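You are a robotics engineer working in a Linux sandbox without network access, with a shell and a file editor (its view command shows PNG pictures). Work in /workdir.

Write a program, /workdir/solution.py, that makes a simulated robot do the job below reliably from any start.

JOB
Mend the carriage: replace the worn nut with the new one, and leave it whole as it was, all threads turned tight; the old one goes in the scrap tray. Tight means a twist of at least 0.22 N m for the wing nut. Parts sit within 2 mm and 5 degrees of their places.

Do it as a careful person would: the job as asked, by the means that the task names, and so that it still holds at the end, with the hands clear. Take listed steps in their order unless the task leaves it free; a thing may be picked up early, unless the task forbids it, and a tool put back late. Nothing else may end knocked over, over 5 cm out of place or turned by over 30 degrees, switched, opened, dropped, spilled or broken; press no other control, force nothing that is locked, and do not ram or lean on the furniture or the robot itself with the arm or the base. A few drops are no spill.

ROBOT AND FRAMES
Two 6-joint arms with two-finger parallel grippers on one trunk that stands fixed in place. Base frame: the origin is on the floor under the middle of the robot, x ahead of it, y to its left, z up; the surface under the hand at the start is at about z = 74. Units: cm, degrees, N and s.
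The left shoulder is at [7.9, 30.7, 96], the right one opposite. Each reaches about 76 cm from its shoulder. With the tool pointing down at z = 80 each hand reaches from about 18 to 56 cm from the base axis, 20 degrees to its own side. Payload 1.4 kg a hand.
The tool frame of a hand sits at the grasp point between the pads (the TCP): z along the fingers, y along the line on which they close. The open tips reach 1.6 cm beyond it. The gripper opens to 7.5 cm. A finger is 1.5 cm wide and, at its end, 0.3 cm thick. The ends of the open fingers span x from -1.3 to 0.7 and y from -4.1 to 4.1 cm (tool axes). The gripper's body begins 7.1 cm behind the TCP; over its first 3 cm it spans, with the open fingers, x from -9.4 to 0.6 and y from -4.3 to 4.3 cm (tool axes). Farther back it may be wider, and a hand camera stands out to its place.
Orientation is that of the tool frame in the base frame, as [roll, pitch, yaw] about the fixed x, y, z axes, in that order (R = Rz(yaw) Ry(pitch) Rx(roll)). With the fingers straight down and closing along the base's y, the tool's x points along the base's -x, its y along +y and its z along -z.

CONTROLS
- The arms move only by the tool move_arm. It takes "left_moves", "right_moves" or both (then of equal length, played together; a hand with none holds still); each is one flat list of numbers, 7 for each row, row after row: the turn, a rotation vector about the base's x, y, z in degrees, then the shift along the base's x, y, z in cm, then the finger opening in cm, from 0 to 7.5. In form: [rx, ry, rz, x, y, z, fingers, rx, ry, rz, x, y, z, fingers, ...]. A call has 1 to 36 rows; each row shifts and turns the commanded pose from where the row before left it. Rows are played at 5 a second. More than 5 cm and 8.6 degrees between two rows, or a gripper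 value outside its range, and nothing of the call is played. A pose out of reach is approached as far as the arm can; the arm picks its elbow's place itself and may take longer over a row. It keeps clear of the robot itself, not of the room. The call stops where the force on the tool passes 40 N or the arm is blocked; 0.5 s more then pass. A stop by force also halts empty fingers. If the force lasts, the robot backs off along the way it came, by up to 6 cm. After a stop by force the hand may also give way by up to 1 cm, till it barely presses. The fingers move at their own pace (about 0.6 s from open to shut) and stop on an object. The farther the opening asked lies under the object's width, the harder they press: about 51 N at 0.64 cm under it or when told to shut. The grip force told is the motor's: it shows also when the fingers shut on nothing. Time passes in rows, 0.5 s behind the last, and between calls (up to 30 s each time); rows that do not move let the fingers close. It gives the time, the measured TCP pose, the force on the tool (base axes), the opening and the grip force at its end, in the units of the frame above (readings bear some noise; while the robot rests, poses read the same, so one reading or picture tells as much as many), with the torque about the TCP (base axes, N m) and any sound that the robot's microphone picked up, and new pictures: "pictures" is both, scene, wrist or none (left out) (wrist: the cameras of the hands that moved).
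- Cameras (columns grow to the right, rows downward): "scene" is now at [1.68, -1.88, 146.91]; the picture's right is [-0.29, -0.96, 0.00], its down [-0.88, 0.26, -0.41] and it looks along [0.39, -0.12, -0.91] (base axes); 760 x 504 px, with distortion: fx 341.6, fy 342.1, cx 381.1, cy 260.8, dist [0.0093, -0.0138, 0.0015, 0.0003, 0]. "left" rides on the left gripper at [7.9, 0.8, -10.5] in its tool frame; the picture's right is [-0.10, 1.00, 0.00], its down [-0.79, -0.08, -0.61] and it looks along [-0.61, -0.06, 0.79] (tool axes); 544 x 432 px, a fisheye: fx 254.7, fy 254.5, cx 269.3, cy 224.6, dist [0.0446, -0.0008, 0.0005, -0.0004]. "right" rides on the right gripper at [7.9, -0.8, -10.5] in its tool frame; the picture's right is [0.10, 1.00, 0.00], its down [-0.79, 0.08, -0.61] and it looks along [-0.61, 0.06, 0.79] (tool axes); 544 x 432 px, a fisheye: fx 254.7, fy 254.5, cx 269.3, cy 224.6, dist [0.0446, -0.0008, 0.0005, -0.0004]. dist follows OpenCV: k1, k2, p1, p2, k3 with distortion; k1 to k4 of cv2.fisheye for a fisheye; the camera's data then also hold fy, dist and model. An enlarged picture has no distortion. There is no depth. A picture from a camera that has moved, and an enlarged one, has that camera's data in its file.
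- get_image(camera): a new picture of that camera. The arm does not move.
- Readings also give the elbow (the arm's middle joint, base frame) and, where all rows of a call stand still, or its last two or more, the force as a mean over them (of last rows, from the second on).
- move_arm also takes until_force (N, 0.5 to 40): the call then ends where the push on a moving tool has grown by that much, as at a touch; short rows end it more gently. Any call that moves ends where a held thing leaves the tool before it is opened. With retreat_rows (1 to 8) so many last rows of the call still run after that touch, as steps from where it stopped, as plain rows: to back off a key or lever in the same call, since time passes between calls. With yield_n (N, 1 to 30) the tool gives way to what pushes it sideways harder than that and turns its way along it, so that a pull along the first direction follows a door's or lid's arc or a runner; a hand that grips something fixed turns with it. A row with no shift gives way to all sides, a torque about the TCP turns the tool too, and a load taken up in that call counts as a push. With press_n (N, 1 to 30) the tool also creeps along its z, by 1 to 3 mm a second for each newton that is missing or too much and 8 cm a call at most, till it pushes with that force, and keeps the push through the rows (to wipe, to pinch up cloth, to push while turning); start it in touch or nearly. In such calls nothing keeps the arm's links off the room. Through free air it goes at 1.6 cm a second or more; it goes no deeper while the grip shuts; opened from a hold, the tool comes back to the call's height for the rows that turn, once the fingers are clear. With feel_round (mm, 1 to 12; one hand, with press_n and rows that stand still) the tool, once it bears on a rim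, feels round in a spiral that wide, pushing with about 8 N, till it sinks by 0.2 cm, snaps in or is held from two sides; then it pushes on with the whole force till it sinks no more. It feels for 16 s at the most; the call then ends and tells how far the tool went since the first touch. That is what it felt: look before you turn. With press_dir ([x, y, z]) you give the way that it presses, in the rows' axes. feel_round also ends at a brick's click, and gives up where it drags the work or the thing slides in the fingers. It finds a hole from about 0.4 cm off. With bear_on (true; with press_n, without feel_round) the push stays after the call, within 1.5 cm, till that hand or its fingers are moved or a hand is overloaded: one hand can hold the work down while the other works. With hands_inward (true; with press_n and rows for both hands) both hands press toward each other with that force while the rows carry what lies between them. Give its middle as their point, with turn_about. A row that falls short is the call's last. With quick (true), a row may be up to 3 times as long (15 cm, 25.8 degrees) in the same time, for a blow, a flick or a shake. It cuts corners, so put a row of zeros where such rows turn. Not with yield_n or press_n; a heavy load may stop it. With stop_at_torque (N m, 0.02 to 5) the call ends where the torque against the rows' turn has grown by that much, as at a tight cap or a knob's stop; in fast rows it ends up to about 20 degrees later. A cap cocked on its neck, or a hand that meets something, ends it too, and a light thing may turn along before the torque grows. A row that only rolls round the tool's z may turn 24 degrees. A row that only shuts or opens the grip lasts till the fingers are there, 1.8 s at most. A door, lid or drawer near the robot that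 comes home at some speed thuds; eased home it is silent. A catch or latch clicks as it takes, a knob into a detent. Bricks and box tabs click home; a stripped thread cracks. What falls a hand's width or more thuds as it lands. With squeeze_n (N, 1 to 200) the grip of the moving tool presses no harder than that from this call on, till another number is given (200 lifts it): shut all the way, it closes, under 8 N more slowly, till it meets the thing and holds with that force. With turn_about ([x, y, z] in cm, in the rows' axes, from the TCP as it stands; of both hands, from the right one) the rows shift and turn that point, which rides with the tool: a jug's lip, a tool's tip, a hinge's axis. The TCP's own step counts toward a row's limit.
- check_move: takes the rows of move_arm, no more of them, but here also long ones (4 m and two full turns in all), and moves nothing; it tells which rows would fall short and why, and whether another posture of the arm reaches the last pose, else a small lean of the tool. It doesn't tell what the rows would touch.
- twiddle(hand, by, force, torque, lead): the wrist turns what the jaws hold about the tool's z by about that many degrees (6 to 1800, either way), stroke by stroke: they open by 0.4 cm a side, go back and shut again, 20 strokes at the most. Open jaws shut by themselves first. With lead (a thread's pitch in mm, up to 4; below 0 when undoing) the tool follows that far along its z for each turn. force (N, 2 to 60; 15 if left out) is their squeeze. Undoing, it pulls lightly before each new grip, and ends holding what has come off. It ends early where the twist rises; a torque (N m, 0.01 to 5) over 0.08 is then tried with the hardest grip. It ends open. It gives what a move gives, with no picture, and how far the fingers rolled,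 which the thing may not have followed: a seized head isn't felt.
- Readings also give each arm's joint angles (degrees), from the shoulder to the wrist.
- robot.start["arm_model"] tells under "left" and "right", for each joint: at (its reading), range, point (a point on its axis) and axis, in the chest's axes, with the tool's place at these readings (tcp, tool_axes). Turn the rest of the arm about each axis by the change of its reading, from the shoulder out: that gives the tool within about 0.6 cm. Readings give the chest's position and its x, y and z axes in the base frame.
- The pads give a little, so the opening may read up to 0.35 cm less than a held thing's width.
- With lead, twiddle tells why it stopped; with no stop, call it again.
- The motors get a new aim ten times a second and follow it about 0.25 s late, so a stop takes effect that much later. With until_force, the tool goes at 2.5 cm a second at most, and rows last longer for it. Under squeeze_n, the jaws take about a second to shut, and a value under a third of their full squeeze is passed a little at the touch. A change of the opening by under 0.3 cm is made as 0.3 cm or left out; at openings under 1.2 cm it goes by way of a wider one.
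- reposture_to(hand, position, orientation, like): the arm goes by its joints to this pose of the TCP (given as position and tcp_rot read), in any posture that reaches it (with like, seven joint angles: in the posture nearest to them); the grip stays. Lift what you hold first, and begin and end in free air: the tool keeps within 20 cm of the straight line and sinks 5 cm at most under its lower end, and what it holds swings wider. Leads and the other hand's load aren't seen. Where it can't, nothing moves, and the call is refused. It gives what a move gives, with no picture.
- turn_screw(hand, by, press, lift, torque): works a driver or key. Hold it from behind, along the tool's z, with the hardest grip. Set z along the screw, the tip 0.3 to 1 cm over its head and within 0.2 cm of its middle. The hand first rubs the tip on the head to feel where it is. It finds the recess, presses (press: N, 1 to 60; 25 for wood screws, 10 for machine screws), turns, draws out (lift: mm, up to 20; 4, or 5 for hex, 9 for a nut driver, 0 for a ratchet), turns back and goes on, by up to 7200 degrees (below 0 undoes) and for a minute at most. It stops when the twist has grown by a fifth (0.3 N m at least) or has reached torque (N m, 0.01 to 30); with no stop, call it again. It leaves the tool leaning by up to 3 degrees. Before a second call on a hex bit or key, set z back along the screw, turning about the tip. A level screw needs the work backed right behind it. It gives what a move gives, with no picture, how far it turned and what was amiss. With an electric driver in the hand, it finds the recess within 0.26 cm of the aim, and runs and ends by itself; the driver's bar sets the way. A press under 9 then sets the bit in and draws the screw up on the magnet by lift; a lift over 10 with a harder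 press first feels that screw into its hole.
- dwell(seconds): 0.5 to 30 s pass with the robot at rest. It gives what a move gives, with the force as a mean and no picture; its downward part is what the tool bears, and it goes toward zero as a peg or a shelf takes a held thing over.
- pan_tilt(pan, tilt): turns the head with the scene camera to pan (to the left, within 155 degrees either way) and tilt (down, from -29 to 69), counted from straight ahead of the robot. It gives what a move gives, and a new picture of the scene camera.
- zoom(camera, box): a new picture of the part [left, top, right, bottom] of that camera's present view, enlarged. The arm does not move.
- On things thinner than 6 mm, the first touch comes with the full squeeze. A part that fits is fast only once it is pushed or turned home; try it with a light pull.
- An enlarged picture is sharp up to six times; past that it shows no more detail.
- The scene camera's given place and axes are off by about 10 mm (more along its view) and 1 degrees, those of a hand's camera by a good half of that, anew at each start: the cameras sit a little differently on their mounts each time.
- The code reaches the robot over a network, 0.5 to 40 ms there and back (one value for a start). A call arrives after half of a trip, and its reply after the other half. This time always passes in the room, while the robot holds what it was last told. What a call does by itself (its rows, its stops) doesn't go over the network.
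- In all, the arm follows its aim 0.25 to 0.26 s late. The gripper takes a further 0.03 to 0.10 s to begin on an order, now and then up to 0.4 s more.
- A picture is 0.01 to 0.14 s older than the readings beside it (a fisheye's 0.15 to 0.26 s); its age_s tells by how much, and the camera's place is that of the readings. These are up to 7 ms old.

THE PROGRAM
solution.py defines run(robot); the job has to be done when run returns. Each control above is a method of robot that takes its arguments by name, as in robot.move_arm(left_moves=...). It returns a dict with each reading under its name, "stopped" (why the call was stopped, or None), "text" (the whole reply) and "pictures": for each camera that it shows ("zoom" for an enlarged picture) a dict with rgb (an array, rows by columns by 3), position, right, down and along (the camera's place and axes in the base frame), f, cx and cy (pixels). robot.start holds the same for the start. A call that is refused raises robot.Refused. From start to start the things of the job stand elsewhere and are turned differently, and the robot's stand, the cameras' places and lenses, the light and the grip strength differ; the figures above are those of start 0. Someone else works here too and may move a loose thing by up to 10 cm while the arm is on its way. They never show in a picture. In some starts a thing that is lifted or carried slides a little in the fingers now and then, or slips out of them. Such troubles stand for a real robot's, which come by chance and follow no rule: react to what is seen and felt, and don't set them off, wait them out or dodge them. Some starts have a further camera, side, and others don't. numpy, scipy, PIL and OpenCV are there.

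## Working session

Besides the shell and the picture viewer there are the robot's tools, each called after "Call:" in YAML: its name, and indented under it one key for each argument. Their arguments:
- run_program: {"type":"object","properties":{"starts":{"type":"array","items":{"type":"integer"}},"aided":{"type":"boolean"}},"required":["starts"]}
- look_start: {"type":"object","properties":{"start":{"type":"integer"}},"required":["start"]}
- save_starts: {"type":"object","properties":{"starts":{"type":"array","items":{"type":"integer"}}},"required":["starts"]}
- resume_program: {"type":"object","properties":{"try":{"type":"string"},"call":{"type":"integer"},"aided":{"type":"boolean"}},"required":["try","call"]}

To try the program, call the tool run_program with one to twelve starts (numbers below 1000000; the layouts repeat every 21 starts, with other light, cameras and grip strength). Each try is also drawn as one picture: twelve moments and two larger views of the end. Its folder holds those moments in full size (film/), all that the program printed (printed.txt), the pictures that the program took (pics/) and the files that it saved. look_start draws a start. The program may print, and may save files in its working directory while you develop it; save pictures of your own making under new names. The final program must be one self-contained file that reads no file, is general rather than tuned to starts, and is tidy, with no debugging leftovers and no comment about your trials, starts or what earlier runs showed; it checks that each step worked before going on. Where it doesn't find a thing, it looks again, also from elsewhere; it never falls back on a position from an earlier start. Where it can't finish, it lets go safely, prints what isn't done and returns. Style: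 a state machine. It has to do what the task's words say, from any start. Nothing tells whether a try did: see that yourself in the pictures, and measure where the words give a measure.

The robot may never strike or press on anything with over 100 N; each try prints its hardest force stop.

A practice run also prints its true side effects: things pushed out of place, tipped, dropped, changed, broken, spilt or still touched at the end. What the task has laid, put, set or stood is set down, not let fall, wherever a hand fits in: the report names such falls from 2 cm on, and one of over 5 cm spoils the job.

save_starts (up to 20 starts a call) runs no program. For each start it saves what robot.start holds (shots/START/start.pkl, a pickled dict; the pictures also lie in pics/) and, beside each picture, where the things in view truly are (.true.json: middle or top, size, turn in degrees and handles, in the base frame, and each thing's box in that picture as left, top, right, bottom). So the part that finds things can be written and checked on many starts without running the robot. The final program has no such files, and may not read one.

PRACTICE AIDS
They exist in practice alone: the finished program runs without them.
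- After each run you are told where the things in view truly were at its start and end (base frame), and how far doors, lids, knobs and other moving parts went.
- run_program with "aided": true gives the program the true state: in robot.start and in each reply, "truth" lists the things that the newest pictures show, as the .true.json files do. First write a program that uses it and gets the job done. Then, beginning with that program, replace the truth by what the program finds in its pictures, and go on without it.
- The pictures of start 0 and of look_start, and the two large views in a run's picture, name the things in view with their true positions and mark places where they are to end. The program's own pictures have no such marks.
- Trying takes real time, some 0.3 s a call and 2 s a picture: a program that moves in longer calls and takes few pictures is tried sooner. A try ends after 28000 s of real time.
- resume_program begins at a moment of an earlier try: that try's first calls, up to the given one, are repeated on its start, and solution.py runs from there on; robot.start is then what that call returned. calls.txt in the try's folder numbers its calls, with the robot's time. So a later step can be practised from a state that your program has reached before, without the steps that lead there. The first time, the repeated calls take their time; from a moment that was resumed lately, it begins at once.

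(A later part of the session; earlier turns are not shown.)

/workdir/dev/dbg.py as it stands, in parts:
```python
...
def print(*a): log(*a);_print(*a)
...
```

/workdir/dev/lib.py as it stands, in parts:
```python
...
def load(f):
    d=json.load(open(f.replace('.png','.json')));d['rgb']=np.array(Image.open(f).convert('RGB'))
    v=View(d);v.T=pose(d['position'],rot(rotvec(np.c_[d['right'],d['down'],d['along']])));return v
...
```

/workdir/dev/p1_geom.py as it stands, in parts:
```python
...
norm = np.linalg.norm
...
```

View /workdir/runs/059_start398/film.png

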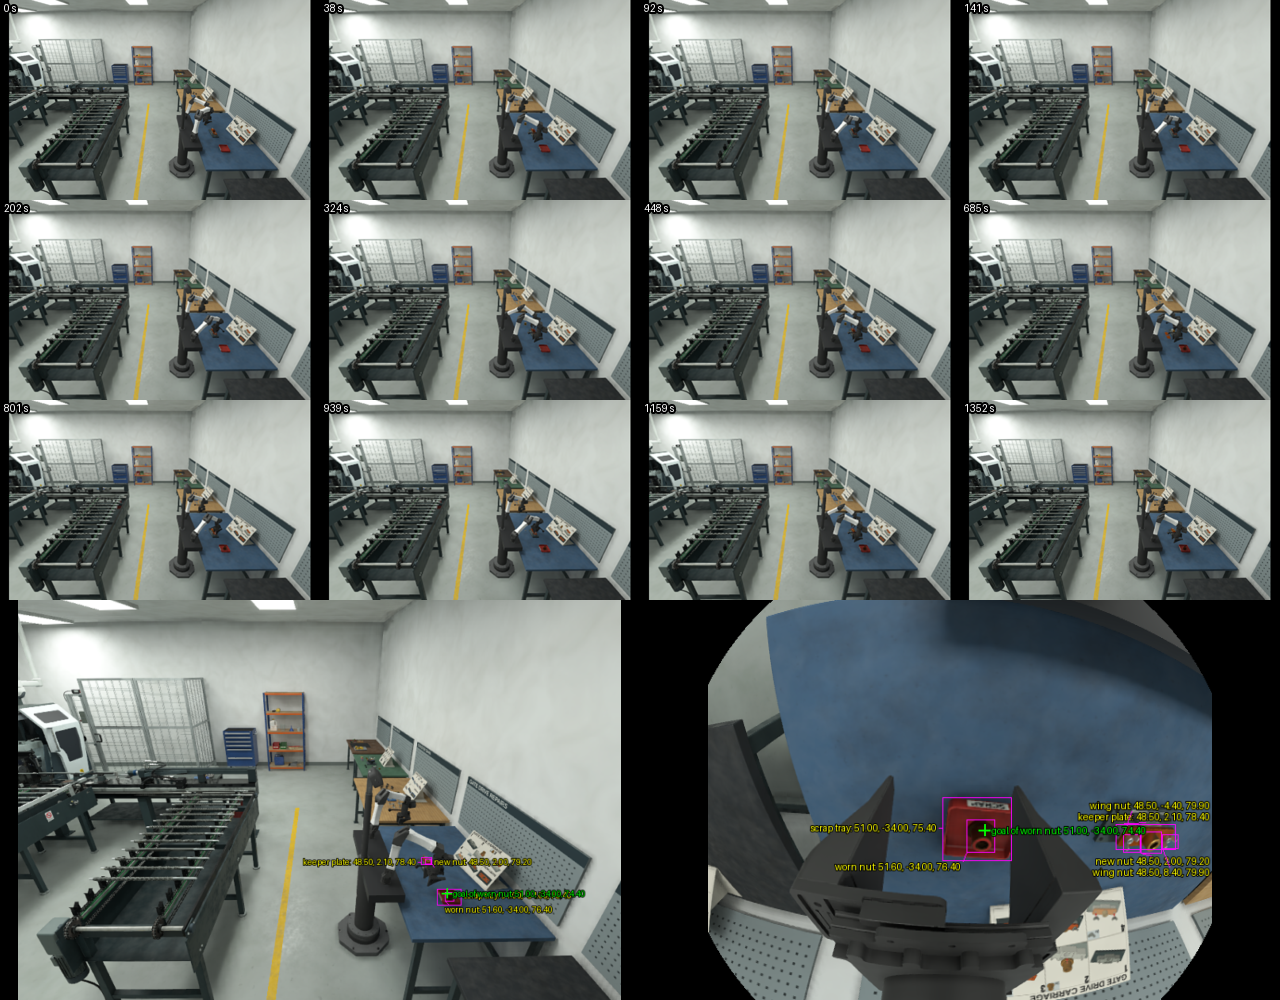

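View /workdir/runs/059_start395/film.png

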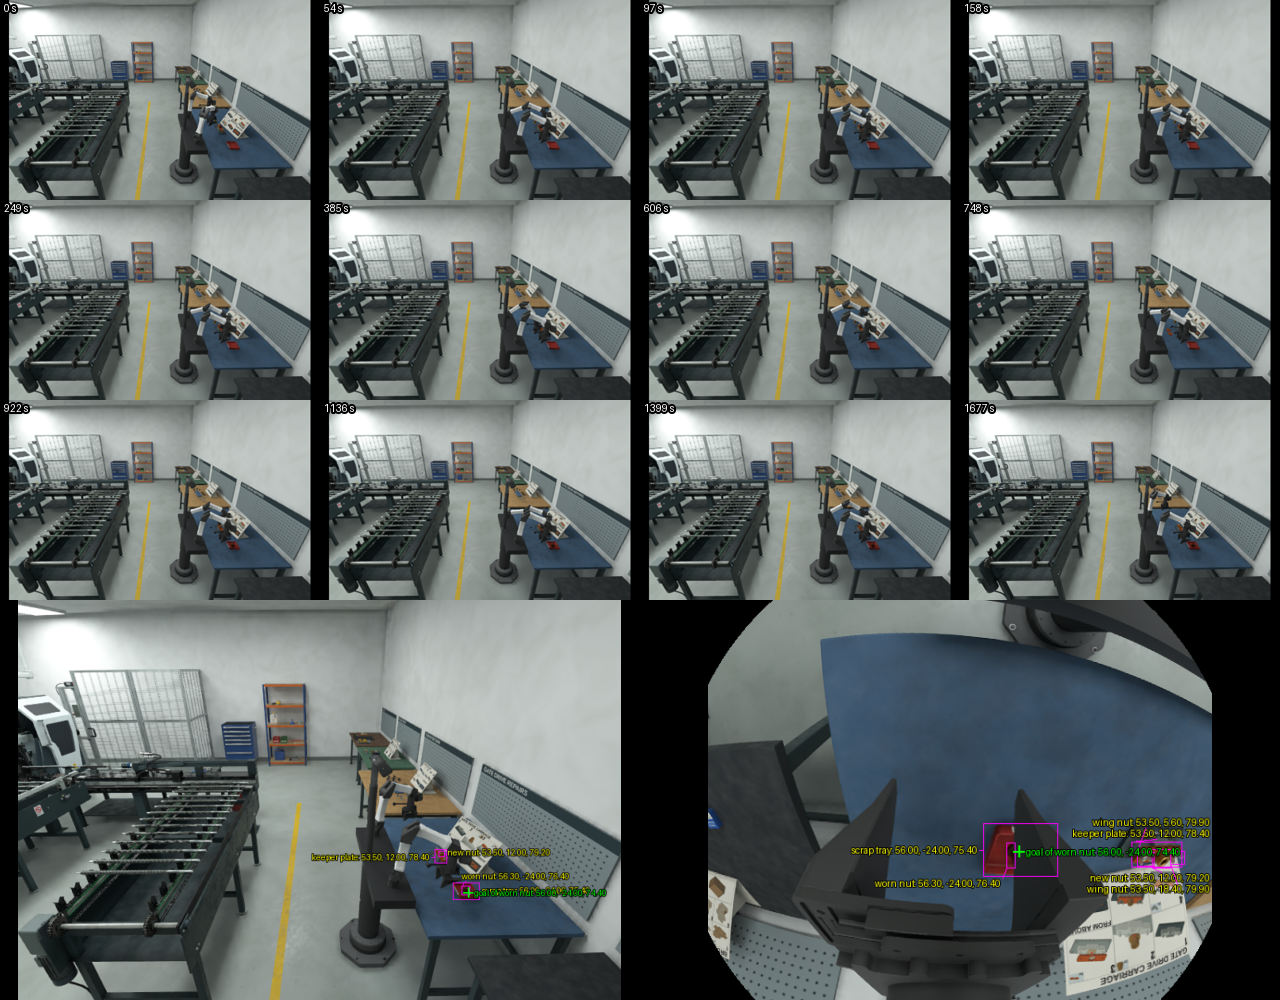

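```bash
cd /workdir; ls runs/059_start395 runs/059_start395/film; ls runs/059_start395/pics | tail -12; cat dev/t1.py; grep -n "class NutModel\|def nut_model\|NUT\b" solution.py | head -30
```

```text
runs/059_start395:
calls.txt
film
film.png
pics
printed.txt
solution.py

runs/059_start395/film:
00_0s.png
01_54s.png
02_97s.png
03_158s.png
04_249s.png
05_385s.png
06_606s.png
07_748s.png
08_922s.png
09_1136s.png
10_1399s.png
11_1677s.png
927_zoom.json
927_zoom.png
935_zoom.json
935_zoom.png
944_zoom.json
944_zoom.png
952_zoom.json
952_zoom.png
968_zoom.json
968_zoom.png
987_zoom.json
987_zoom.png
exec(open('lib.py').read())
import sys
log=getlog(sys.argv[1]);ns=[int(a) for a in sys.argv[2:]]
ims=[]
for n in ns:
    p=list(log[n][2]['pictures'].values())[0];im=pic(p)['rgb'].copy();cv2.putText(im,str(n),(5,20),0,.7,(255,255,0),2);ims.append(im)
sheet(ims,3)
568:WING_NUT = Shape(wing_nut_edges, [block(.85, .85, .85, 0, 1.1), block(.2, 1.9, .2, .4, 2.2)], (.85, 1.9, 2.2),
570:WORN_NUT = Shape(worn_nut_edges, NUT_SOLIDS, (2.5, 2.5, 4), BROWN, 24,
572:NEW_NUT = replace(WORN_NUT, edges=new_nut_edges, tint=ORANGE)
870:        self.worn, self.new = Thing('worn nut', WORN_NUT), Thing('new nut', NEW_NUT)
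871:        self.wings = [Thing('wing nut', WING_NUT) for _ in STUDS]
1388:        return NUT_SEAT + NEW_NUT.size[2] - PLATE_SEAT if thing is self.bench.plate else PLATE_SEAT - NUT_SEAT
```

```bash
cd /workdir; cat dev/p3_models.py
```

```text
# ---------------------------------------------------------------- shapes

def finger_edges(width):
    """The fingers' outer edges and ends as the hand's camera sees them."""
    edges = []
    for s in (-1, 1):
        for sections in (((1.35, .33), (-.6, .668)), ((-1.2, .792), (-3.5, 1.735))):
            ends = [(.62 - .006 * z, s * (width / 2 + thick), z) for z, thick in sections]
            edges.append(line(*ends[::-s], DARK, 10))
        y = s * (width / 2 + .19)
        edges.append(line((.61, y + .04, 1.6), (.61, y - .04, 1.6), DARK, 3))
    return np.vstack(edges)


FINGER = [(1.6, -.4, .3), (-.85, -2.8, .7), (-3.5, -7, 1.8), (-4.5, -9.4, 4)]  # z, back edge's x, thickness


def hand_solids(width, grow=.2):
    fingers = [hull([(x, s * (width / 2 + y), z) for z, back, thick in FINGER[i:i + 2]
                     for x in (.65, back) for y in (0, thick)], grow) for s in (-1, 1) for i in range(3)]
    return fingers + [hull(list(product((-9.4, .8), (-8, 8), (-4.5, -12))))]


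def hand_points(width):
    """Points on the underside of the hand and its camera; the first four are the fingertips."""
    fingers = [(x, s * (width / 2 + thick), z) for z, back, thick in FINGER for x in (.6, back) for s in (-1, 1)]
    body = product((.6, -4.4, -9.6), (-3, 0, 3), [-5.5])
    camera = product((2, 5, 7.5, 9.5), (-1.5, 1.5), [-10.8])
    return np.array([*fingers, *body, *camera])


@dataclass
class Grip:
    opening: float
    width: float
    middle: tuple            # of the fingertips, in the thing's frame
    yaw: float = None        # None if any will do
    on_flats: bool = True


@dataclass
class Shape:
    """A kind of thing, in a frame on its underside with y along its length."""
    edges: callable          # eye -> edge samples
    solids: list             # prisms that cover it
    size: tuple              # half width, half length, height
    tint: tuple              # range of its blueness, the table's being 1
    area: float              # of its patch of colour from above
    grips: tuple = (None,)   # the usual one, then spares for a cramped place
    side_grip: Grip = None   # for when it has tumbled
    least: float = .72       # share of its edges that a match must have


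SINK = .06          # solids end this far under a top, so as not to hide its edges


def block(a, b, r, z0, z1, centre=(0, 0)):
    return prism(rounded(a + .08, b + .08, r, centre=centre), z0, z1 - SINK)


STUDS = (-6.4, 6.4)
PITCH = .125        # of the studs' thread
THREAD = .7         # height over the plate at which a wing nut comes off its thread
PLATE_SEAT, NUT_SEAT, WING_SEAT, STUD_TOP, TRAY_FLOOR = 4., 3.2, 4.8, 5.93, .4

BASE_RIM = rounded(4.99, 10.48, 0, .4)
SCREW_RIMS = np.vstack([circle(.5, (x, y), 12) for x in (-3.895, 3.895) for y in (-9.39, 9.39)])
BOSS_RIM, LOBE_RIM = rounded(2.9, 3.39, .5), rounded(1.59, 7.99, .8)
BODY_RIM = np.r_[BOSS_RIM[(np.abs(BOSS_RIM[:, 0]) > 1.8)], LOBE_RIM[np.abs(LOBE_RIM[:, 1]) > 3.6]]
POCKET_RIM = rounded(2.275, 2.575, 0)
BODY = [block(2.9, 3.4, .5, 1.2, 4), block(1.6, 8, .8, 1.2, 4)] \
    + [block(.4, .4, .4, 4, STUD_TOP, (0, y)) for y in STUDS]
PLATE_RIM = rounded(2.5, 8, .9)
WING = [(.64, .4), (.82, .38), (1.3, .6), (1.58, .85), (1.795, 1.15), (1.905, 1.8), (1.742, 2.115), (1.55, 2.19),
        (1.098, 2.19), (.642, 1.17)]
WING_SPAN = 3.8
WING_PARTS = [np.array([(x, s * r, z) for r, z in WING for x in (-.19, .19)]) for s in (-1, 1)]
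WING_PARTS.append(lathe((.72, 0), (.853, .13), (.853, 1.075)))
WING_HULLS = [hull(part, -.02) for part in WING_PARTS]
FLANGE_RIM = np.array([(2.19 * np.sign(x), y, np.sign(x), 0) if abs(x) > 2.19 else (x, y, nx, ny)
                       for x, y, nx, ny in circle(2.485, count=60)])
BARREL = lathe((1.8, .8), (1.8, 3.88), (1.65, 4))
BARREL_HULL = [hull(BARREL, -.02)]
NUT_PARTS = [BARREL, slab(FLANGE_RIM, 0, .8)]
NUT_HULLS = [hull(part, -.02) for part in NUT_PARTS]
FITTED_PARTS = [block(1.8, 1.8, 1.8, 4, 7.2), block(2.55, 8, .9, 4, 4.8)] \
    + [block(.9, 1.9, .9, 4.8, 7, (0, y)) for y in STUDS]
TRAY_CORNERS = slab(rounded(6, 6.5, 1), 0, 2.8)


def bare_carriage_edges(eye):
    edges = np.r_[rim(BASE_RIM[~facing(BASE_RIM, eye)], 1.16, NOT_BLUE), rim(SCREW_RIMS, 1.25, DARK),
                  rim(BODY_RIM, 3.98, LIGHT), rim(POCKET_RIM, 3.98, DARK)]
    return unhidden(edges, eye, BODY)


def whole_carriage_edges(eye, plate=shift(z=PLATE_SEAT)):
    outline = plate_edges(eye)
    outline[:, :3] = carry(plate, outline[:, :3])
    return unhidden(np.r_[bare_carriage_edges(eye), outline], eye, FITTED_PARTS)


def plate_edges(eye):
    return rim(PLATE_RIM, .755, WARM)


def wing_nut_edges(eye):
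    side, top, bore = circle(.845, count=40), circle(.765, count=40), circle(.43)
    rings = [rim(side[facing(side, eye)], 1.07, LIGHT), rim(top[facing(top, eye)], 1.15, ANY),
             rim(circle(.515, count=40), 1.15, ANY), rim(bore[~facing(bore, eye)], 1.07, DARK)]
    return unhidden(np.vstack([silhouette(part, eye, ANY, .12) for part in WING_PARTS] + rings), eye, WING_HULLS)


def ring_edges(z):
    return np.r_[rim(circle(1.66), z + 4.01, RED), rim(circle(1.14), z + 4.01, -RED)]


def barrel_edges(eye):
    edges = silhouette(BARREL, eye, ANY, .25)
    return edges[edges[:, 2] > 1.2]


def tumbled_nut_edges(eye):
    bores = [rim(circle(1.), z, ANY) for z in (0, 4)]
    return unhidden(np.vstack([silhouette(part, eye, ANY, .25) for part in NUT_PARTS] + bores), eye, NUT_HULLS)


def shows_top(eye):
    return eye[2] > 4 + .15 * norm(eye[:2])


def worn_nut_edges(eye):
    if not shows_top(eye):
        return tumbled_nut_edges(eye)
    sides = barrel_edges(eye)
    return np.r_[sides[sides[:, 2] < 3.8], ring_edges(0)]


def new_nut_edges(eye):
    if not shows_top(eye):
        return tumbled_nut_edges(eye)
    top, bore, near = circle(1.8, count=40), circle(1.), facing(FLANGE_RIM, eye)
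    flange = np.r_[rim(FLANGE_RIM[near], .8, BRIGHT_RED), rim(FLANGE_RIM[~near], .8, WARM)]
    return np.r_[barrel_edges(eye), unhidden(flange, eye, BARREL_HULL),
                 rim(top[facing(top, eye)], 3.88, ANY), rim(bore[~facing(bore, eye)], 3.85, ANY)]


def tray_edges(eye):
    return silhouette(TRAY_CORNERS, eye, WARM, .4)


ORANGE, BROWN, GREY = (-np.inf, -.6), (-np.inf, -.3), (-.8, .65)
NUT_SOLIDS = [block(2.2, 2.5, 2, 0, .8), block(1.8, 1.8, 1.8, .8, 4)]
TRAY_SOLIDS = [block(6, 6.5, 0, 0, TRAY_FLOOR)] + [block(.15, 6.5, 0, 0, 2.8, (x, 0)) for x in (-5.85, 5.85)] \
    + [block(6, .15, 0, 0, 2.8, (0, y)) for y in (-6.35, 6.35)]
WHOLE_CARRIAGE = Shape(whole_carriage_edges, BODY + [block(5, 10.5, 0, 0, 1.2)], (5, 10.5, 6), ORANGE, 85)
BARE_CARRIAGE = Shape(bare_carriage_edges, WHOLE_CARRIAGE.solids, (5, 10.5, 6), GREY, 210)
PLATE_GRIPS = [Grip(6.6, 5., (0, 0, .2), 90.)] + [Grip(7.5, 6.3, (0, y, .2), 0.) for y in (-4.85, 4.85)]
PLATE = Shape(plate_edges, [block(2.5, 8, .9, 0, .8)], (2.5, 8, .8), ORANGE, 70, PLATE_GRIPS)
WING_NUT = Shape(wing_nut_edges, [block(.85, .85, .85, 0, 1.1), block(.2, 1.9, .2, .4, 2.2)], (.85, 1.9, 2.2),
                 GREY, 4, [Grip(5.4, 1.7, (0, 0, .3), 90., False)], Grip(5.4, WING_SPAN, (0, 0, 1.6), 0.), .6)
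WORN_NUT = Shape(worn_nut_edges, NUT_SOLIDS, (2.5, 2.5, 4), BROWN, 24,
                 [Grip(5.2, 3.6, (0, 0, 1.8))], Grip(6.4, 3.6, (0, 0, 2.8)))
NEW_NUT = replace(WORN_NUT, edges=new_nut_edges, tint=ORANGE)
TRAY = Shape(tray_edges, TRAY_SOLIDS, (6, 6.5, 2.8), ORANGE, 170)
```

```bash
cd /workdir; cat > /tmp/lastpics.py <<'E'
import glob,os,cv2,numpy as np,sys
ims=[]
for d in sorted(glob.glob('runs/%s_start*'%sys.argv[1])):
    fs=sorted(glob.glob(d+'/pics/*.png'),key=lambda f:int(os.path.basename(f).split('_')[0]))
    print(d,len(fs),[os.path.basename(f) for f in fs[-3:]])
    im=cv2.imread(fs[-1]); im=cv2.resize(im,(480,400),interpolation=cv2.INTER_AREA)
    cv2.putText(im,d.split('start')[1],(5,22),0,.8,(0,255,255),2); ims.append(im)
while len(ims)%4: ims.append(np.zeros_like(ims[0]))
cv2.imwrite('pics/last.png',np.vstack([np.hstack(ims[i:i+4]) for i in range(0,len(ims),4)]))
E
python3 /tmp/lastpics.py 059; tail -30 runs/059_start395/calls.txt | cut -c1-200
```

```text
runs/059_start378 219 ['1040_zoom.png', '1045_zoom.png', '1046_zoom.png']
runs/059_start380 202 ['950_zoom.png', '956_zoom.png', '957_zoom.png']
runs/059_start382 210 ['997_zoom.png', '998_zoom.png', '999_zoom.png']
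runs/059_start383 203 ['984_zoom.png', '985_zoom.png', '986_zoom.png']
runs/059_start385 208 ['968_zoom.png', '969_zoom.png', '970_zoom.png']
runs/059_start387 231 ['1037_zoom.png', '1038_zoom.png', '1039_zoom.png']
runs/059_start389 230 ['1220_zoom.png', '1227_zoom.png', '1228_zoom.png']
runs/059_start391 205 ['962_zoom.png', '963_zoom.png', '964_zoom.png']
runs/059_start393 231 ['1185_zoom.png', '1186_zoom.png', '1187_zoom.png']
runs/059_start395 241 ['1280_zoom.png', '1281_zoom.png', '1282_zoom.png']
runs/059_start397 202 ['968_zoom.png', '969_zoom.png', '970_zoom.png']
runs/059_start398 205 ['980_zoom.png', '981_zoom.png', '982_zoom.png']
1187 1642.2 s move_arm
1188 1643.1 s move_arm
1189 1644.4 s move_arm
1190 1649.2 s move_arm
1191 1650.2 s dwell
1192 1650.2 s zoom
1193 1652.0 s move_arm
1194 1653.4 s move_arm
1195 1654.3 s move_arm
1196 1655.2 s move_arm
1197 1655.9 s move_arm
1198 1656.6 s move_arm
1199 1657.4 s move_arm
1200 1658.1 s move_arm
1201 1658.8 s move_arm
1202 1659.5 s move_arm
1203 1660.3 s move_arm
1204 1661.2 s move_arm
1205 1662.2 s dwell
1206 1662.3 s zoom
1207 1664.8 s move_arm
1208 1666.3 s move_arm
1209 1669.3 s move_arm
1210 1670.8 s move_arm
1211 1673.4 s move_arm
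1212 1674.4 s dwell
1213 1674.4 s zoom
1214 1674.5 s zoom
1215 1674.8 s zoom
1216 1677.4 s move_arm
```

View /workdir/pics/last.png

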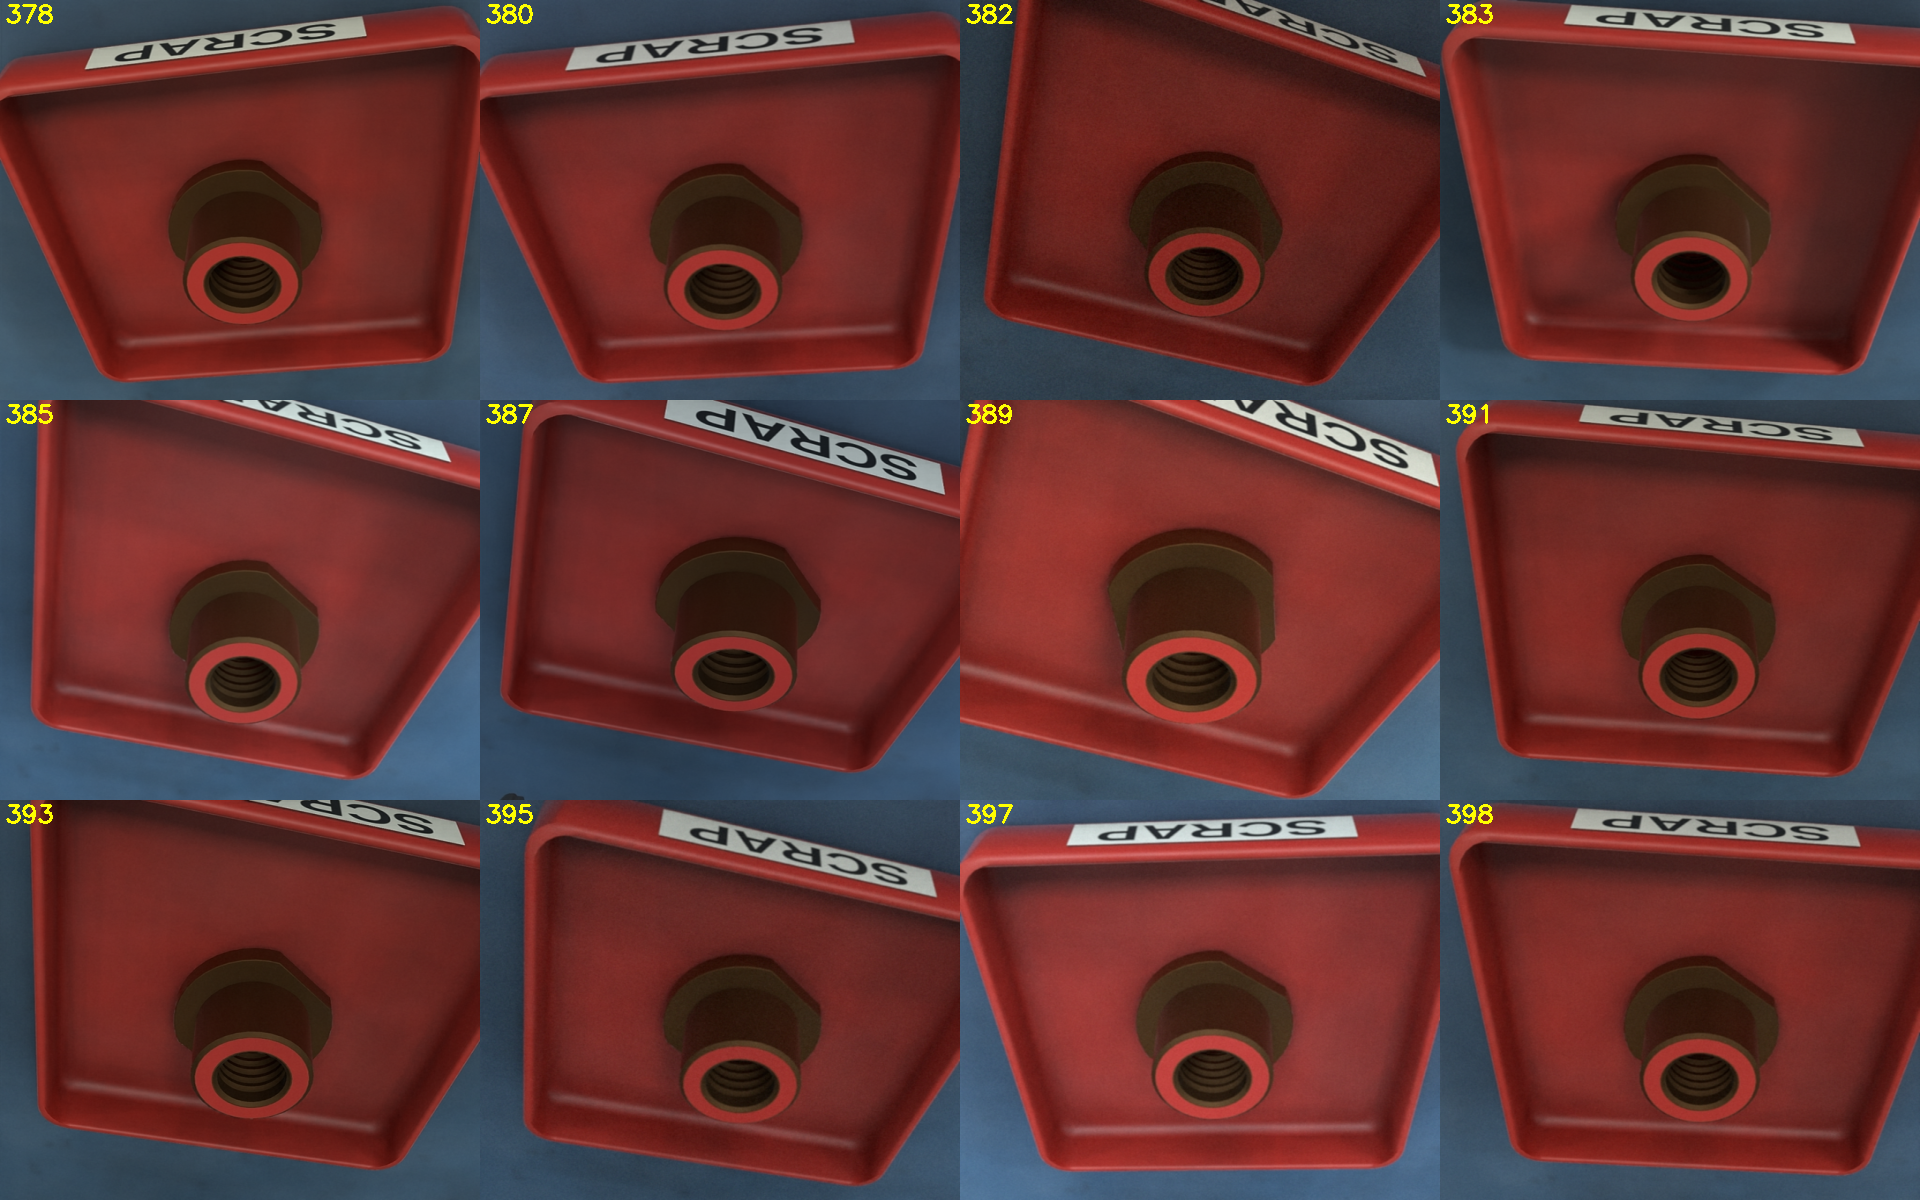

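```bash
cd /workdir; cat > /tmp/lastpics2.py <<'E'
import glob,os,cv2,numpy as np,sys
ims=[]
for d in sorted(glob.glob('runs/%s_start*'%sys.argv[1])):
    fs=sorted(glob.glob(d+'/pics/*.png'),key=lambda f:int(os.path.basename(f).split('_')[0]))
    im=cv2.imread(fs[-int(sys.argv[2])]); im=cv2.resize(im,(480,400),interpolation=cv2.INTER_AREA)
    cv2.putText(im,d.split('start')[1],(5,22),0,.8,(0,255,255),2); ims.append(im)
while len(ims)%4: ims.append(np.zeros_like(ims[0]))
cv2.imwrite('pics/last2.png',np.vstack([np.hstack(ims[i:i+4]) for i in range(0,len(ims),4)]))
E
python3 /tmp/lastpics2.py 059 4; cat dev/p7_states.py
```

```text
# ---------------------------------------------------------------- turning a wing nut

STROKE_SQUEEZE = 30
BEND = 3.           # degrees a row; a faster elbow throws the hand off the stud's axis
WINDOWS = {97.5: 0, 112.5: 3, 120: 3.4, 180: 5}     # spans of yaw for quarter or half turns, and their worth
LOOSENED = 2.4      # opening at which the fingers just let go of the hub
TIGHT = .46         # N m; the margin over the job's 0.22 covers the friction in the reading


class Turner:
    """Turns a wing nut on its stud, stroke by stroke, within the yaws that an arm can reach."""

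    def __init__(self, handler, wing):
        self.handler, self.bench, self.wing = handler, handler.bench, wing
        options = []
        for arm, lean in product(handler.arms, (18, 24, 30, 36)):
            costs = handler.costs(arm, wing, self.bench.seat(wing), lean, hover=1.8)
            for (i, low), (j, high) in product(enumerate(YAWS), repeat=2):
                if high - low in WINDOWS and costs[i:j + 1].max() < 10:
                    score = WINDOWS[high - low] - costs[i:j + 1].mean() - costs[i:j + 1].max() / 2
                    options.append((score, arm, lean, low, high))
        if not options:
            raise Setback('a wing nut is out of reach')
        _, self.arm, self.lean, self.low, self.high = max(options, key=lambda option: option[0])
        self.yaw, self.lag, self.by_tips = (self.low + self.high) / 2, np.zeros(6), True
        dwindow(self)  # DEV

    @property
    def height(self):
        return self.bench.height(self.wing)

    @property
    def nearly_off(self):
        return self.height > THREAD - .17

    def poses(self, end, step):
        """Tool poses round the stud, up to this yaw."""
        M = shift(z=self.height) @ self.bench.seat(self.wing)
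        yaws = np.linspace(self.yaw, end, int(abs(end - self.yaw) / step) + 2)[1:]
        self.yaw = end
        return [self.wing.grasp(M, yaw, self.lean, .35 * self.by_tips) for yaw in yaws]

    def look(self):
        for _ in range(3):
            if self.bench.see_on_stud(self.arm, self.wing):
                return
            self.arm.grip(self.arm.opening)
            self.bench.see_carriage(self.arm)
        self.wing.lost = True
        raise Setback('a wing nut is not seen on its stud')

    def approach(self):
        """Bring the open fingers down round the wing nut."""
        self.handler.travel(self.arm, shift(z=HOVER) @ self.poses(self.yaw, 1)[0], self.wing.grip.opening)
        self.bench.see_carriage(self.arm)
        self.bench.see_plate_again(self.arm)
        self.look()
        self.arm.glide(self.poses(self.yaw, 1)[0])
        self.lag = self.arm.lasting_lag

    def grip(self, way, squeeze):
        """Swing the open fingers back and take the wing tips or, where they must hold a loose nut steady, the hub.

        In a narrow window the two grips take turns.
        """
        arm, wing = self.arm, self.wing
        period, phase = 180 if self.high - self.low >= 180 else 90, 90 * self.nearly_off
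        start = self.low if way > 0 else self.high
        for _ in range(8):
            yaw = start + way * ((way * (heading(wing.pose) + phase - start) + 4) % period - 4)
            self.by_tips = abs(wrap(heading(wing.pose) - yaw, 180)) < 45
            if abs(yaw - self.yaw) > 6:
                poses, lag = self.poses(yaw, 14), arm.lasting_lag
                lag[5] = min(lag[5], self.lag[5])   # without the last stroke's press
                arm.follow(poses + poses[-1:], lag, swing=17, bend=BEND, quick=True)
            self.look()
            askew = wrap(heading(wing.pose) + 90 * (not self.by_tips) - self.yaw, 180)
            if abs(askew) < 6:
                H = self.poses(self.yaw + askew, 90)[0]
                arm.settle(H, .15, .2, 4)
                self.lag = arm.lasting_lag
                if self.handler.close_on(arm, H, WING_SPAN if self.by_tips else wing.grip.width, squeeze):
                    dstroke(self)  # DEV
                    return
                log('   regrip', DR[0].n, arm.width, arm.miss(H)[3:])  # DEV
                arm.grip(wing.grip.opening)
        raise Setback('the grip on a wing nut missed')

    def turn_to(self, yaw, torque=TIGHT):
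        """Turn the gripped wing nut, unless the twist grows by this torque first; a loose one is pressed down."""
        before, press = self.yaw, self.nearly_off * (1.1 if self.by_tips else .3)
        try:
            self.arm.follow(self.poses(yaw, 7.6), self.lag - DOWN * press, bend=BEND, stop_at_torque=torque)
        except Setback:
            self.yaw, self.lag = yaw_of(self.arm.hand), np.zeros(6)
        self.wing.lay(shift(z=(self.yaw - before) * PITCH / 360) @ spin(self.wing.pose, self.yaw - before))

    def comes_off(self):
        """Pull lightly; the hand goes back down if the thread still holds."""
        arm, before, lag = self.arm, self.arm.hand, self.arm.lag
        self.wing.ride(arm)
        resting = self.wing.pose
        arm.lift(2.3)
        rise = arm.hand[2, 3] - before[2, 3]
        dtug(arm, before)  # DEV
        if rise > 1.1 or rise > .5 and self.bench.see_held(arm) and self.wing.pose[2, 3] > resting[2, 3] + .35:
            return True
        self.wing.lay(resting)
        arm.follow([shift(z=z) @ before for z in (1.8, 1.2, .6, .2, 0)], lag)
        return False

    def undo(self):
        """Turn the wing nut off its stud; it ends in the hand."""
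        arm = self.arm
        self.approach()
        turning = False
        for _ in range(45):
            seated, nearly_off = self.height < .1, self.nearly_off
            self.grip(1, FULL_SQUEEZE if seated else STROKE_SQUEEZE)
            off = nearly_off and not turning and self.comes_off()
            if not off:
                self.turn_to(self.high, 2 * TIGHT if seated else TIGHT)
                turning = self.yaw == self.high
                off = nearly_off and not self.by_tips and self.comes_off()
            if off:
                arm.grip(0, squeeze_n=FULL_SQUEEZE)
                return self.handler.lift_clear(arm)
            arm.grip(self.wing.grip.opening)
        raise Setback('a wing nut does not come off')

    def overrun(self):
        """How far past the window there is room for fingers that are shut on the hub."""
        costs = self.handler.costs(self.arm, self.wing, self.bench.seat(self.wing), self.lean, 0, LOOSENED)
        return 7.5 * np.cumprod(costs[YAWS < self.low][::-1][:3] < 10).sum()

    def tighten(self):
        """Turn on in small steps, then open the fingers; True if the twist has risen far enough."""
        arm, twists, tight = self.arm, [self.arm.torque[2]], False
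        end = self.low - (self.overrun() if self.height < .06 and not self.by_tips else 0)
        while self.yaw > end and not tight and len(twists) < 45:
            self.turn_to(max(end, self.yaw - (4 if twists[-1] > .12 else 7)), 2 * TIGHT)
            twists.append(arm.torque[2])
            tight = np.mean(twists[-2:]) >= TIGHT
        dtwists(self, twists)  # DEV
        if self.yaw < self.low - 1:
            arm.grip(LOOSENED)
            arm.follow(self.poses(self.low, 7.6), self.lag)
        arm.grip(self.wing.grip.opening)
        return tight

    def do_up(self):
        """Run the wing nut down its stud and tighten it; False if it binds or does not take the thread."""
        self.approach()
        expected = self.height
        while self.height < expected + 4 * PITCH:
            self.grip(-1, FULL_SQUEEZE if self.height < .2 else STROKE_SQUEEZE)
            start, free = self.yaw, (self.height - .03) / PITCH * 360
            if free > 10:
                self.turn_to(max(self.low, self.yaw - free))
            tight = self.tighten()
            expected -= max(start - self.yaw, 60) * PITCH / 360
            if tight:
                self.look()
                break
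        self.arm.lift(HOVER)
        return tight and self.height < .3


# ---------------------------------------------------------------- the job

class Job(Handler):
    """Each state does one step, checks it and names the next one."""

    def __init__(self, robot):
        super().__init__(robot)
        self.tight = [False, False]

    def find_carriage(self):
        for arm, lookout in product(self.arms, LOOKOUTS):
            self.look_out(arm, *lookout)
            arm.calibrate()
            self.bench.spot_carriage(arm)
            if not self.bench.carriage.lost:
                return 'calibrate_arms'
        raise Setback('the carriage was not found')

    def calibrate_arms(self):
        bench = self.bench
        for arm in self.arms:
            for count, vantage in enumerate(VANTAGES):
                self.look_at(bench.carriage, *vantage, arm)
                arm.calibrate()
                if not (arm.sightings and bench.see_carriage(arm)):
                    bench.spot_carriage(arm)
                if count and min(arm.calibrations, arm.sightings) >= 2:
                    break
            else:
                raise Setback(f'the {arm.side} camera does not make out its fingers and the carriage')
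        return 'survey_table'

    def survey_table(self):
        bench = self.bench
        for arm, lookout in product(self.arms[::-1], LOOKOUTS[:3]):
            self.look_out(arm, *lookout)
            bench.see_carriage(arm)
            view = arm.look()
            bench.map(arm, view)
            for thing in (bench.new, bench.tray):
                if thing.lost:
                    bench.spot(arm, thing, bench.hunches_standing(thing, bench.candidates(arm, thing, view)))
        for thing in (bench.new, bench.tray):
            if thing.lost:
                self.find(thing)
        return 'take_off_wing_nuts'

    def take_off_wing_nuts(self):
        for wing in self.bench.wings:
            if self.bench.is_over_seat(wing):
                turner = Turner(self, wing)
                turner.undo()
                self.set_aside(turner.arm)
        return 'take_off_plate'

    def take_off_plate(self):
        bench = self.bench
        bench.cover(False)
        if bench.is_over_seat(bench.plate):
            self.park(bench.plate, bench.plate.pose[:3, 3])
        return 'scrap_worn_nut'

    def scrap_worn_nut(self):
        bench = self.bench
        if not bench.is_scrapped():
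            before = bench.tray.pose
            plan = self.fetch(bench.worn, before @ shift(z=TRAY_FLOOR), True)
            self.bring(plan.arm, plan.goal, 4)
            if not bench.see_again(plan.arm, bench.tray):
                bench.tray.lost = True
                raise Setback('the scrap tray is not where it was')
            self.set_down(plan.arm, bench.tray.pose @ inv(before) @ plan.goal)
            if not bench.is_scrapped():
                raise Setback('the worn nut is not seen in the scrap tray')
        return 'seat_new_nut'

    def put_on_seat(self, thing):
        bench = self.bench
        if not bench.is_seated(thing):
            plan = self.fetch(thing, bench.seat(thing), False)
            self.insert(plan.arm, plan.goal)
            if not (bench.see_near_seat(plan.arm, thing, 1.) and bench.is_seated(thing)):
                raise Setback(f'the {thing.name} does not sit in its place')

    def seat_new_nut(self):
        self.put_on_seat(self.bench.new)
        return 'put_on_plate'

    def put_on_plate(self):
        self.put_on_seat(self.bench.plate)
        self.bench.cover(True)
        return 'put_on_wing_nuts'

    def put_on_wing_nuts(self):
        bench = self.bench
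        for i, wing in enumerate(bench.wings):
            if not bench.is_over_seat(wing):
                plan = self.fetch(wing, shift(z=THREAD) @ bench.seat(wing), True)
                self.insert(plan.arm, shift(z=-THREAD) @ plan.goal)
            if not self.tight[i]:
                dstate(self, 'put_on_wing_nuts')  # DEV
                turner = Turner(self, wing)
                self.tight[i] = turner.do_up()
                if not self.tight[i]:
                    turner.undo()
                    raise Setback('a wing nut did not run down its stud')
        return 'check_scrap_tray'

    def check_scrap_tray(self):
        bench = self.bench
        arm = self.look_at(bench.worn)
        bench.see_carriage(arm)
        for thing in (bench.tray, bench.worn):
            if not bench.see_again(arm, thing):
                self.find(thing)
        return 'clear_hands' if bench.is_scrapped() else 'scrap_worn_nut'

    def clear_hands(self):
        for arm in self.arms:
            self.withdraw(arm)
        return 'done'

    def unload(self, arm):
        if arm.load:
            self.check_load(arm)
            self.set_aside(arm)

    def recover(self):
        """After a setback: get the hands clear, find what is lost, and put down what they still hold."""
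        bench = self.bench
        for arm in self.arms:
            if arm.load and not arm.load.tumbled:
                try:
                    self.lift_clear(arm)
                    continue
                except Setback as trouble:
                    print(f'recover: {trouble}')
            if not arm.withdrawn:
                self.let_go(arm)
        for thing in bench.things:
            if thing.lost and thing.pose is not None:
                self.find(thing)
        for arm in self.arms:
            self.unload(arm)
        for part in (*bench.wings, bench.new, bench.worn, bench.plate):
            if not (part.lost or part is bench.worn and bench.is_scrapped()):
                self.stand_up(part)
                if part.pose[2, 3] > TABLE + .1 and not bench.is_over_seat(part):
                    self.park(part, part.pose[:3, 3])

    def give_up(self, state):
        """Let go safely, and say which steps are left."""
        for step, arm in product((self.unload, self.let_go, self.withdraw), self.arms):
            try:
                step(arm)
            except Exception as trouble:
                print(f'give_up: {trouble}')
        print('Not done:', ', '.join(STEPS[STEPS.index(state):]).replace('_', ' '))


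STEPS = ['find_carriage', 'calibrate_arms', 'survey_table', 'take_off_wing_nuts', 'take_off_plate', 'scrap_worn_nut',
         'seat_new_nut', 'put_on_plate', 'put_on_wing_nuts', 'check_scrap_tray', 'clear_hands']
MOST_SETBACKS = 12


def run(robot):
    job, state, setbacks, shaken = Job(robot), STEPS[0], 0, False
    job, state = dresume(job, state)  # DEV
    while state != 'done' and setbacks < MOST_SETBACKS:
        try:
            if shaken:
                job.recover()
                shaken = False
            dstate(job, state)  # DEV
            state = getattr(job, state)()
        except Exception as trouble:    # a refused call or a failed fit is a setback like any other
            print(f'{state}: {trouble}')
            setbacks, shaken = setbacks + 1, True
            dsetback(job, setbacks)  # DEV
    if state != 'done':
        job.give_up(state)
    dextra(job)  # DEV
```

View /workdir/pics/last2.png

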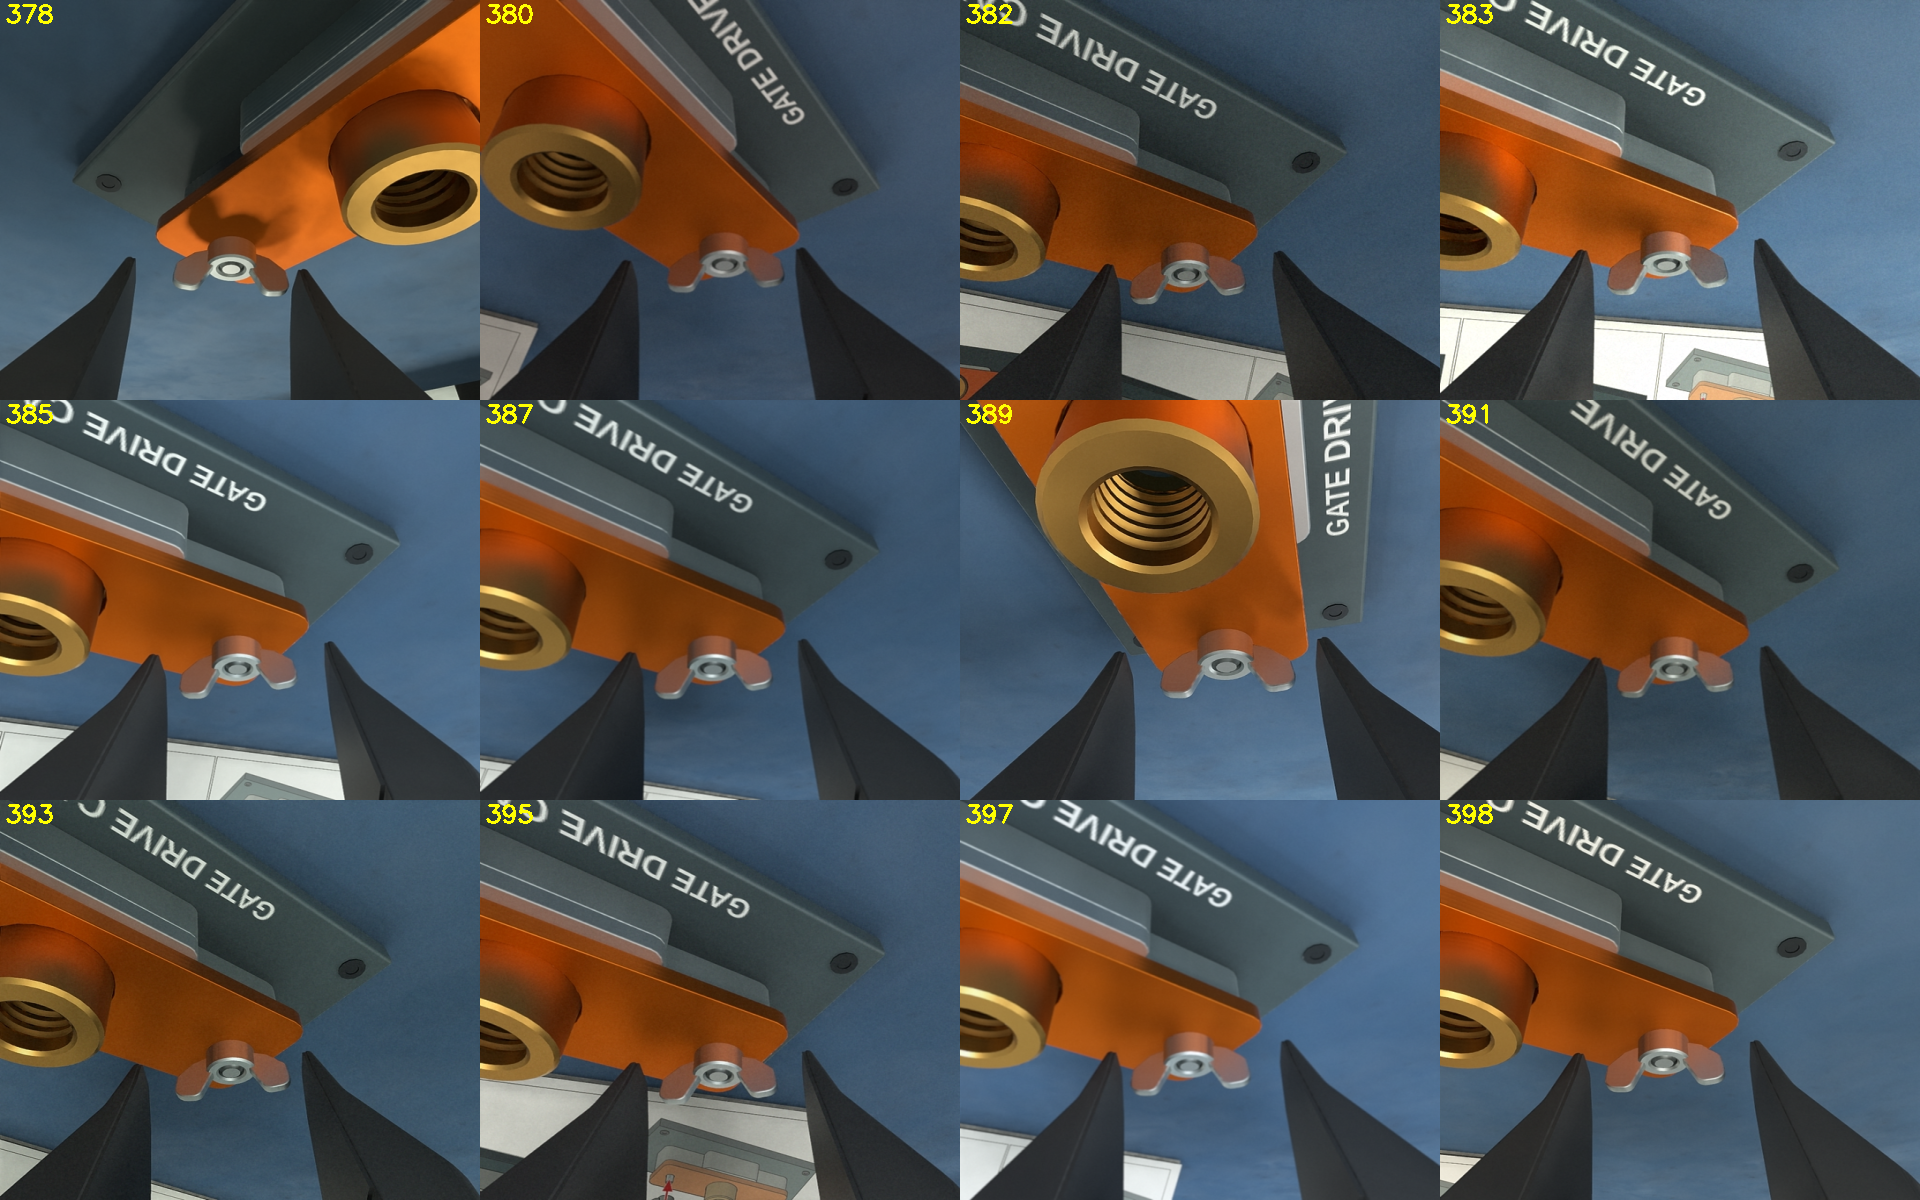

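```bash
cd /workdir; cat > /tmp/newnut.py <<'E'
import glob,os,cv2,json,numpy as np,sys
N={398:(43.0,28.6,-119),378:(62.6,-.2,-75),380:(63.4,18.4,-161),382:(34.4,23.9,-9),383:(51.8,33.1,-32),385:(51.3,31.3,41),387:(40.8,19.6,40),389:(34.2,20.6,153),391:(58.4,35,-6),393:(39.9,21.7,148),395:(53.1,32.8,135),397:(61.3,17.4,74)}
ims=[]
for s,(x,y,a) in N.items():
    best=None
    for f in sorted(glob.glob(f'runs/059_start{s}/pics/*_zoom.json'),key=lambda f:int(os.path.basename(f).split('_')[0])):
        j=json.load(open(f)); p=np.array(j['position']); al=np.array(j['along'])
        d=np.array([x,y,76])-p; r=np.linalg.norm(d); ang=np.degrees(np.arccos(d@al/r))
        if ang<9 and r<25 and (best is None or r<best[0]-3): best=(r,f,np.degrees(np.arctan2(-d[1],-d[0]))-a)
    if best is None: print(s,'none'); continue
    im=cv2.resize(cv2.imread(best[1].replace('json','png')),(480,400),interpolation=cv2.INTER_AREA)
    cv2.putText(im,f'{s} seen from {best[2]%360:.0f}',(5,22),0,.8,(0,255,255),2); ims.append((best[2]%360,im))
ims=[im for _,im in sorted(ims,key=lambda t:t[0])]
while len(ims)%4: ims.append(np.zeros_like(ims[0]))
cv2.imwrite('pics/newnut.png',np.vstack([np.hstack(ims[i:i+4]) for i in range(0,len(ims),4)]))
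E
python3 /tmp/newnut.py
```

```text
(no output)
```

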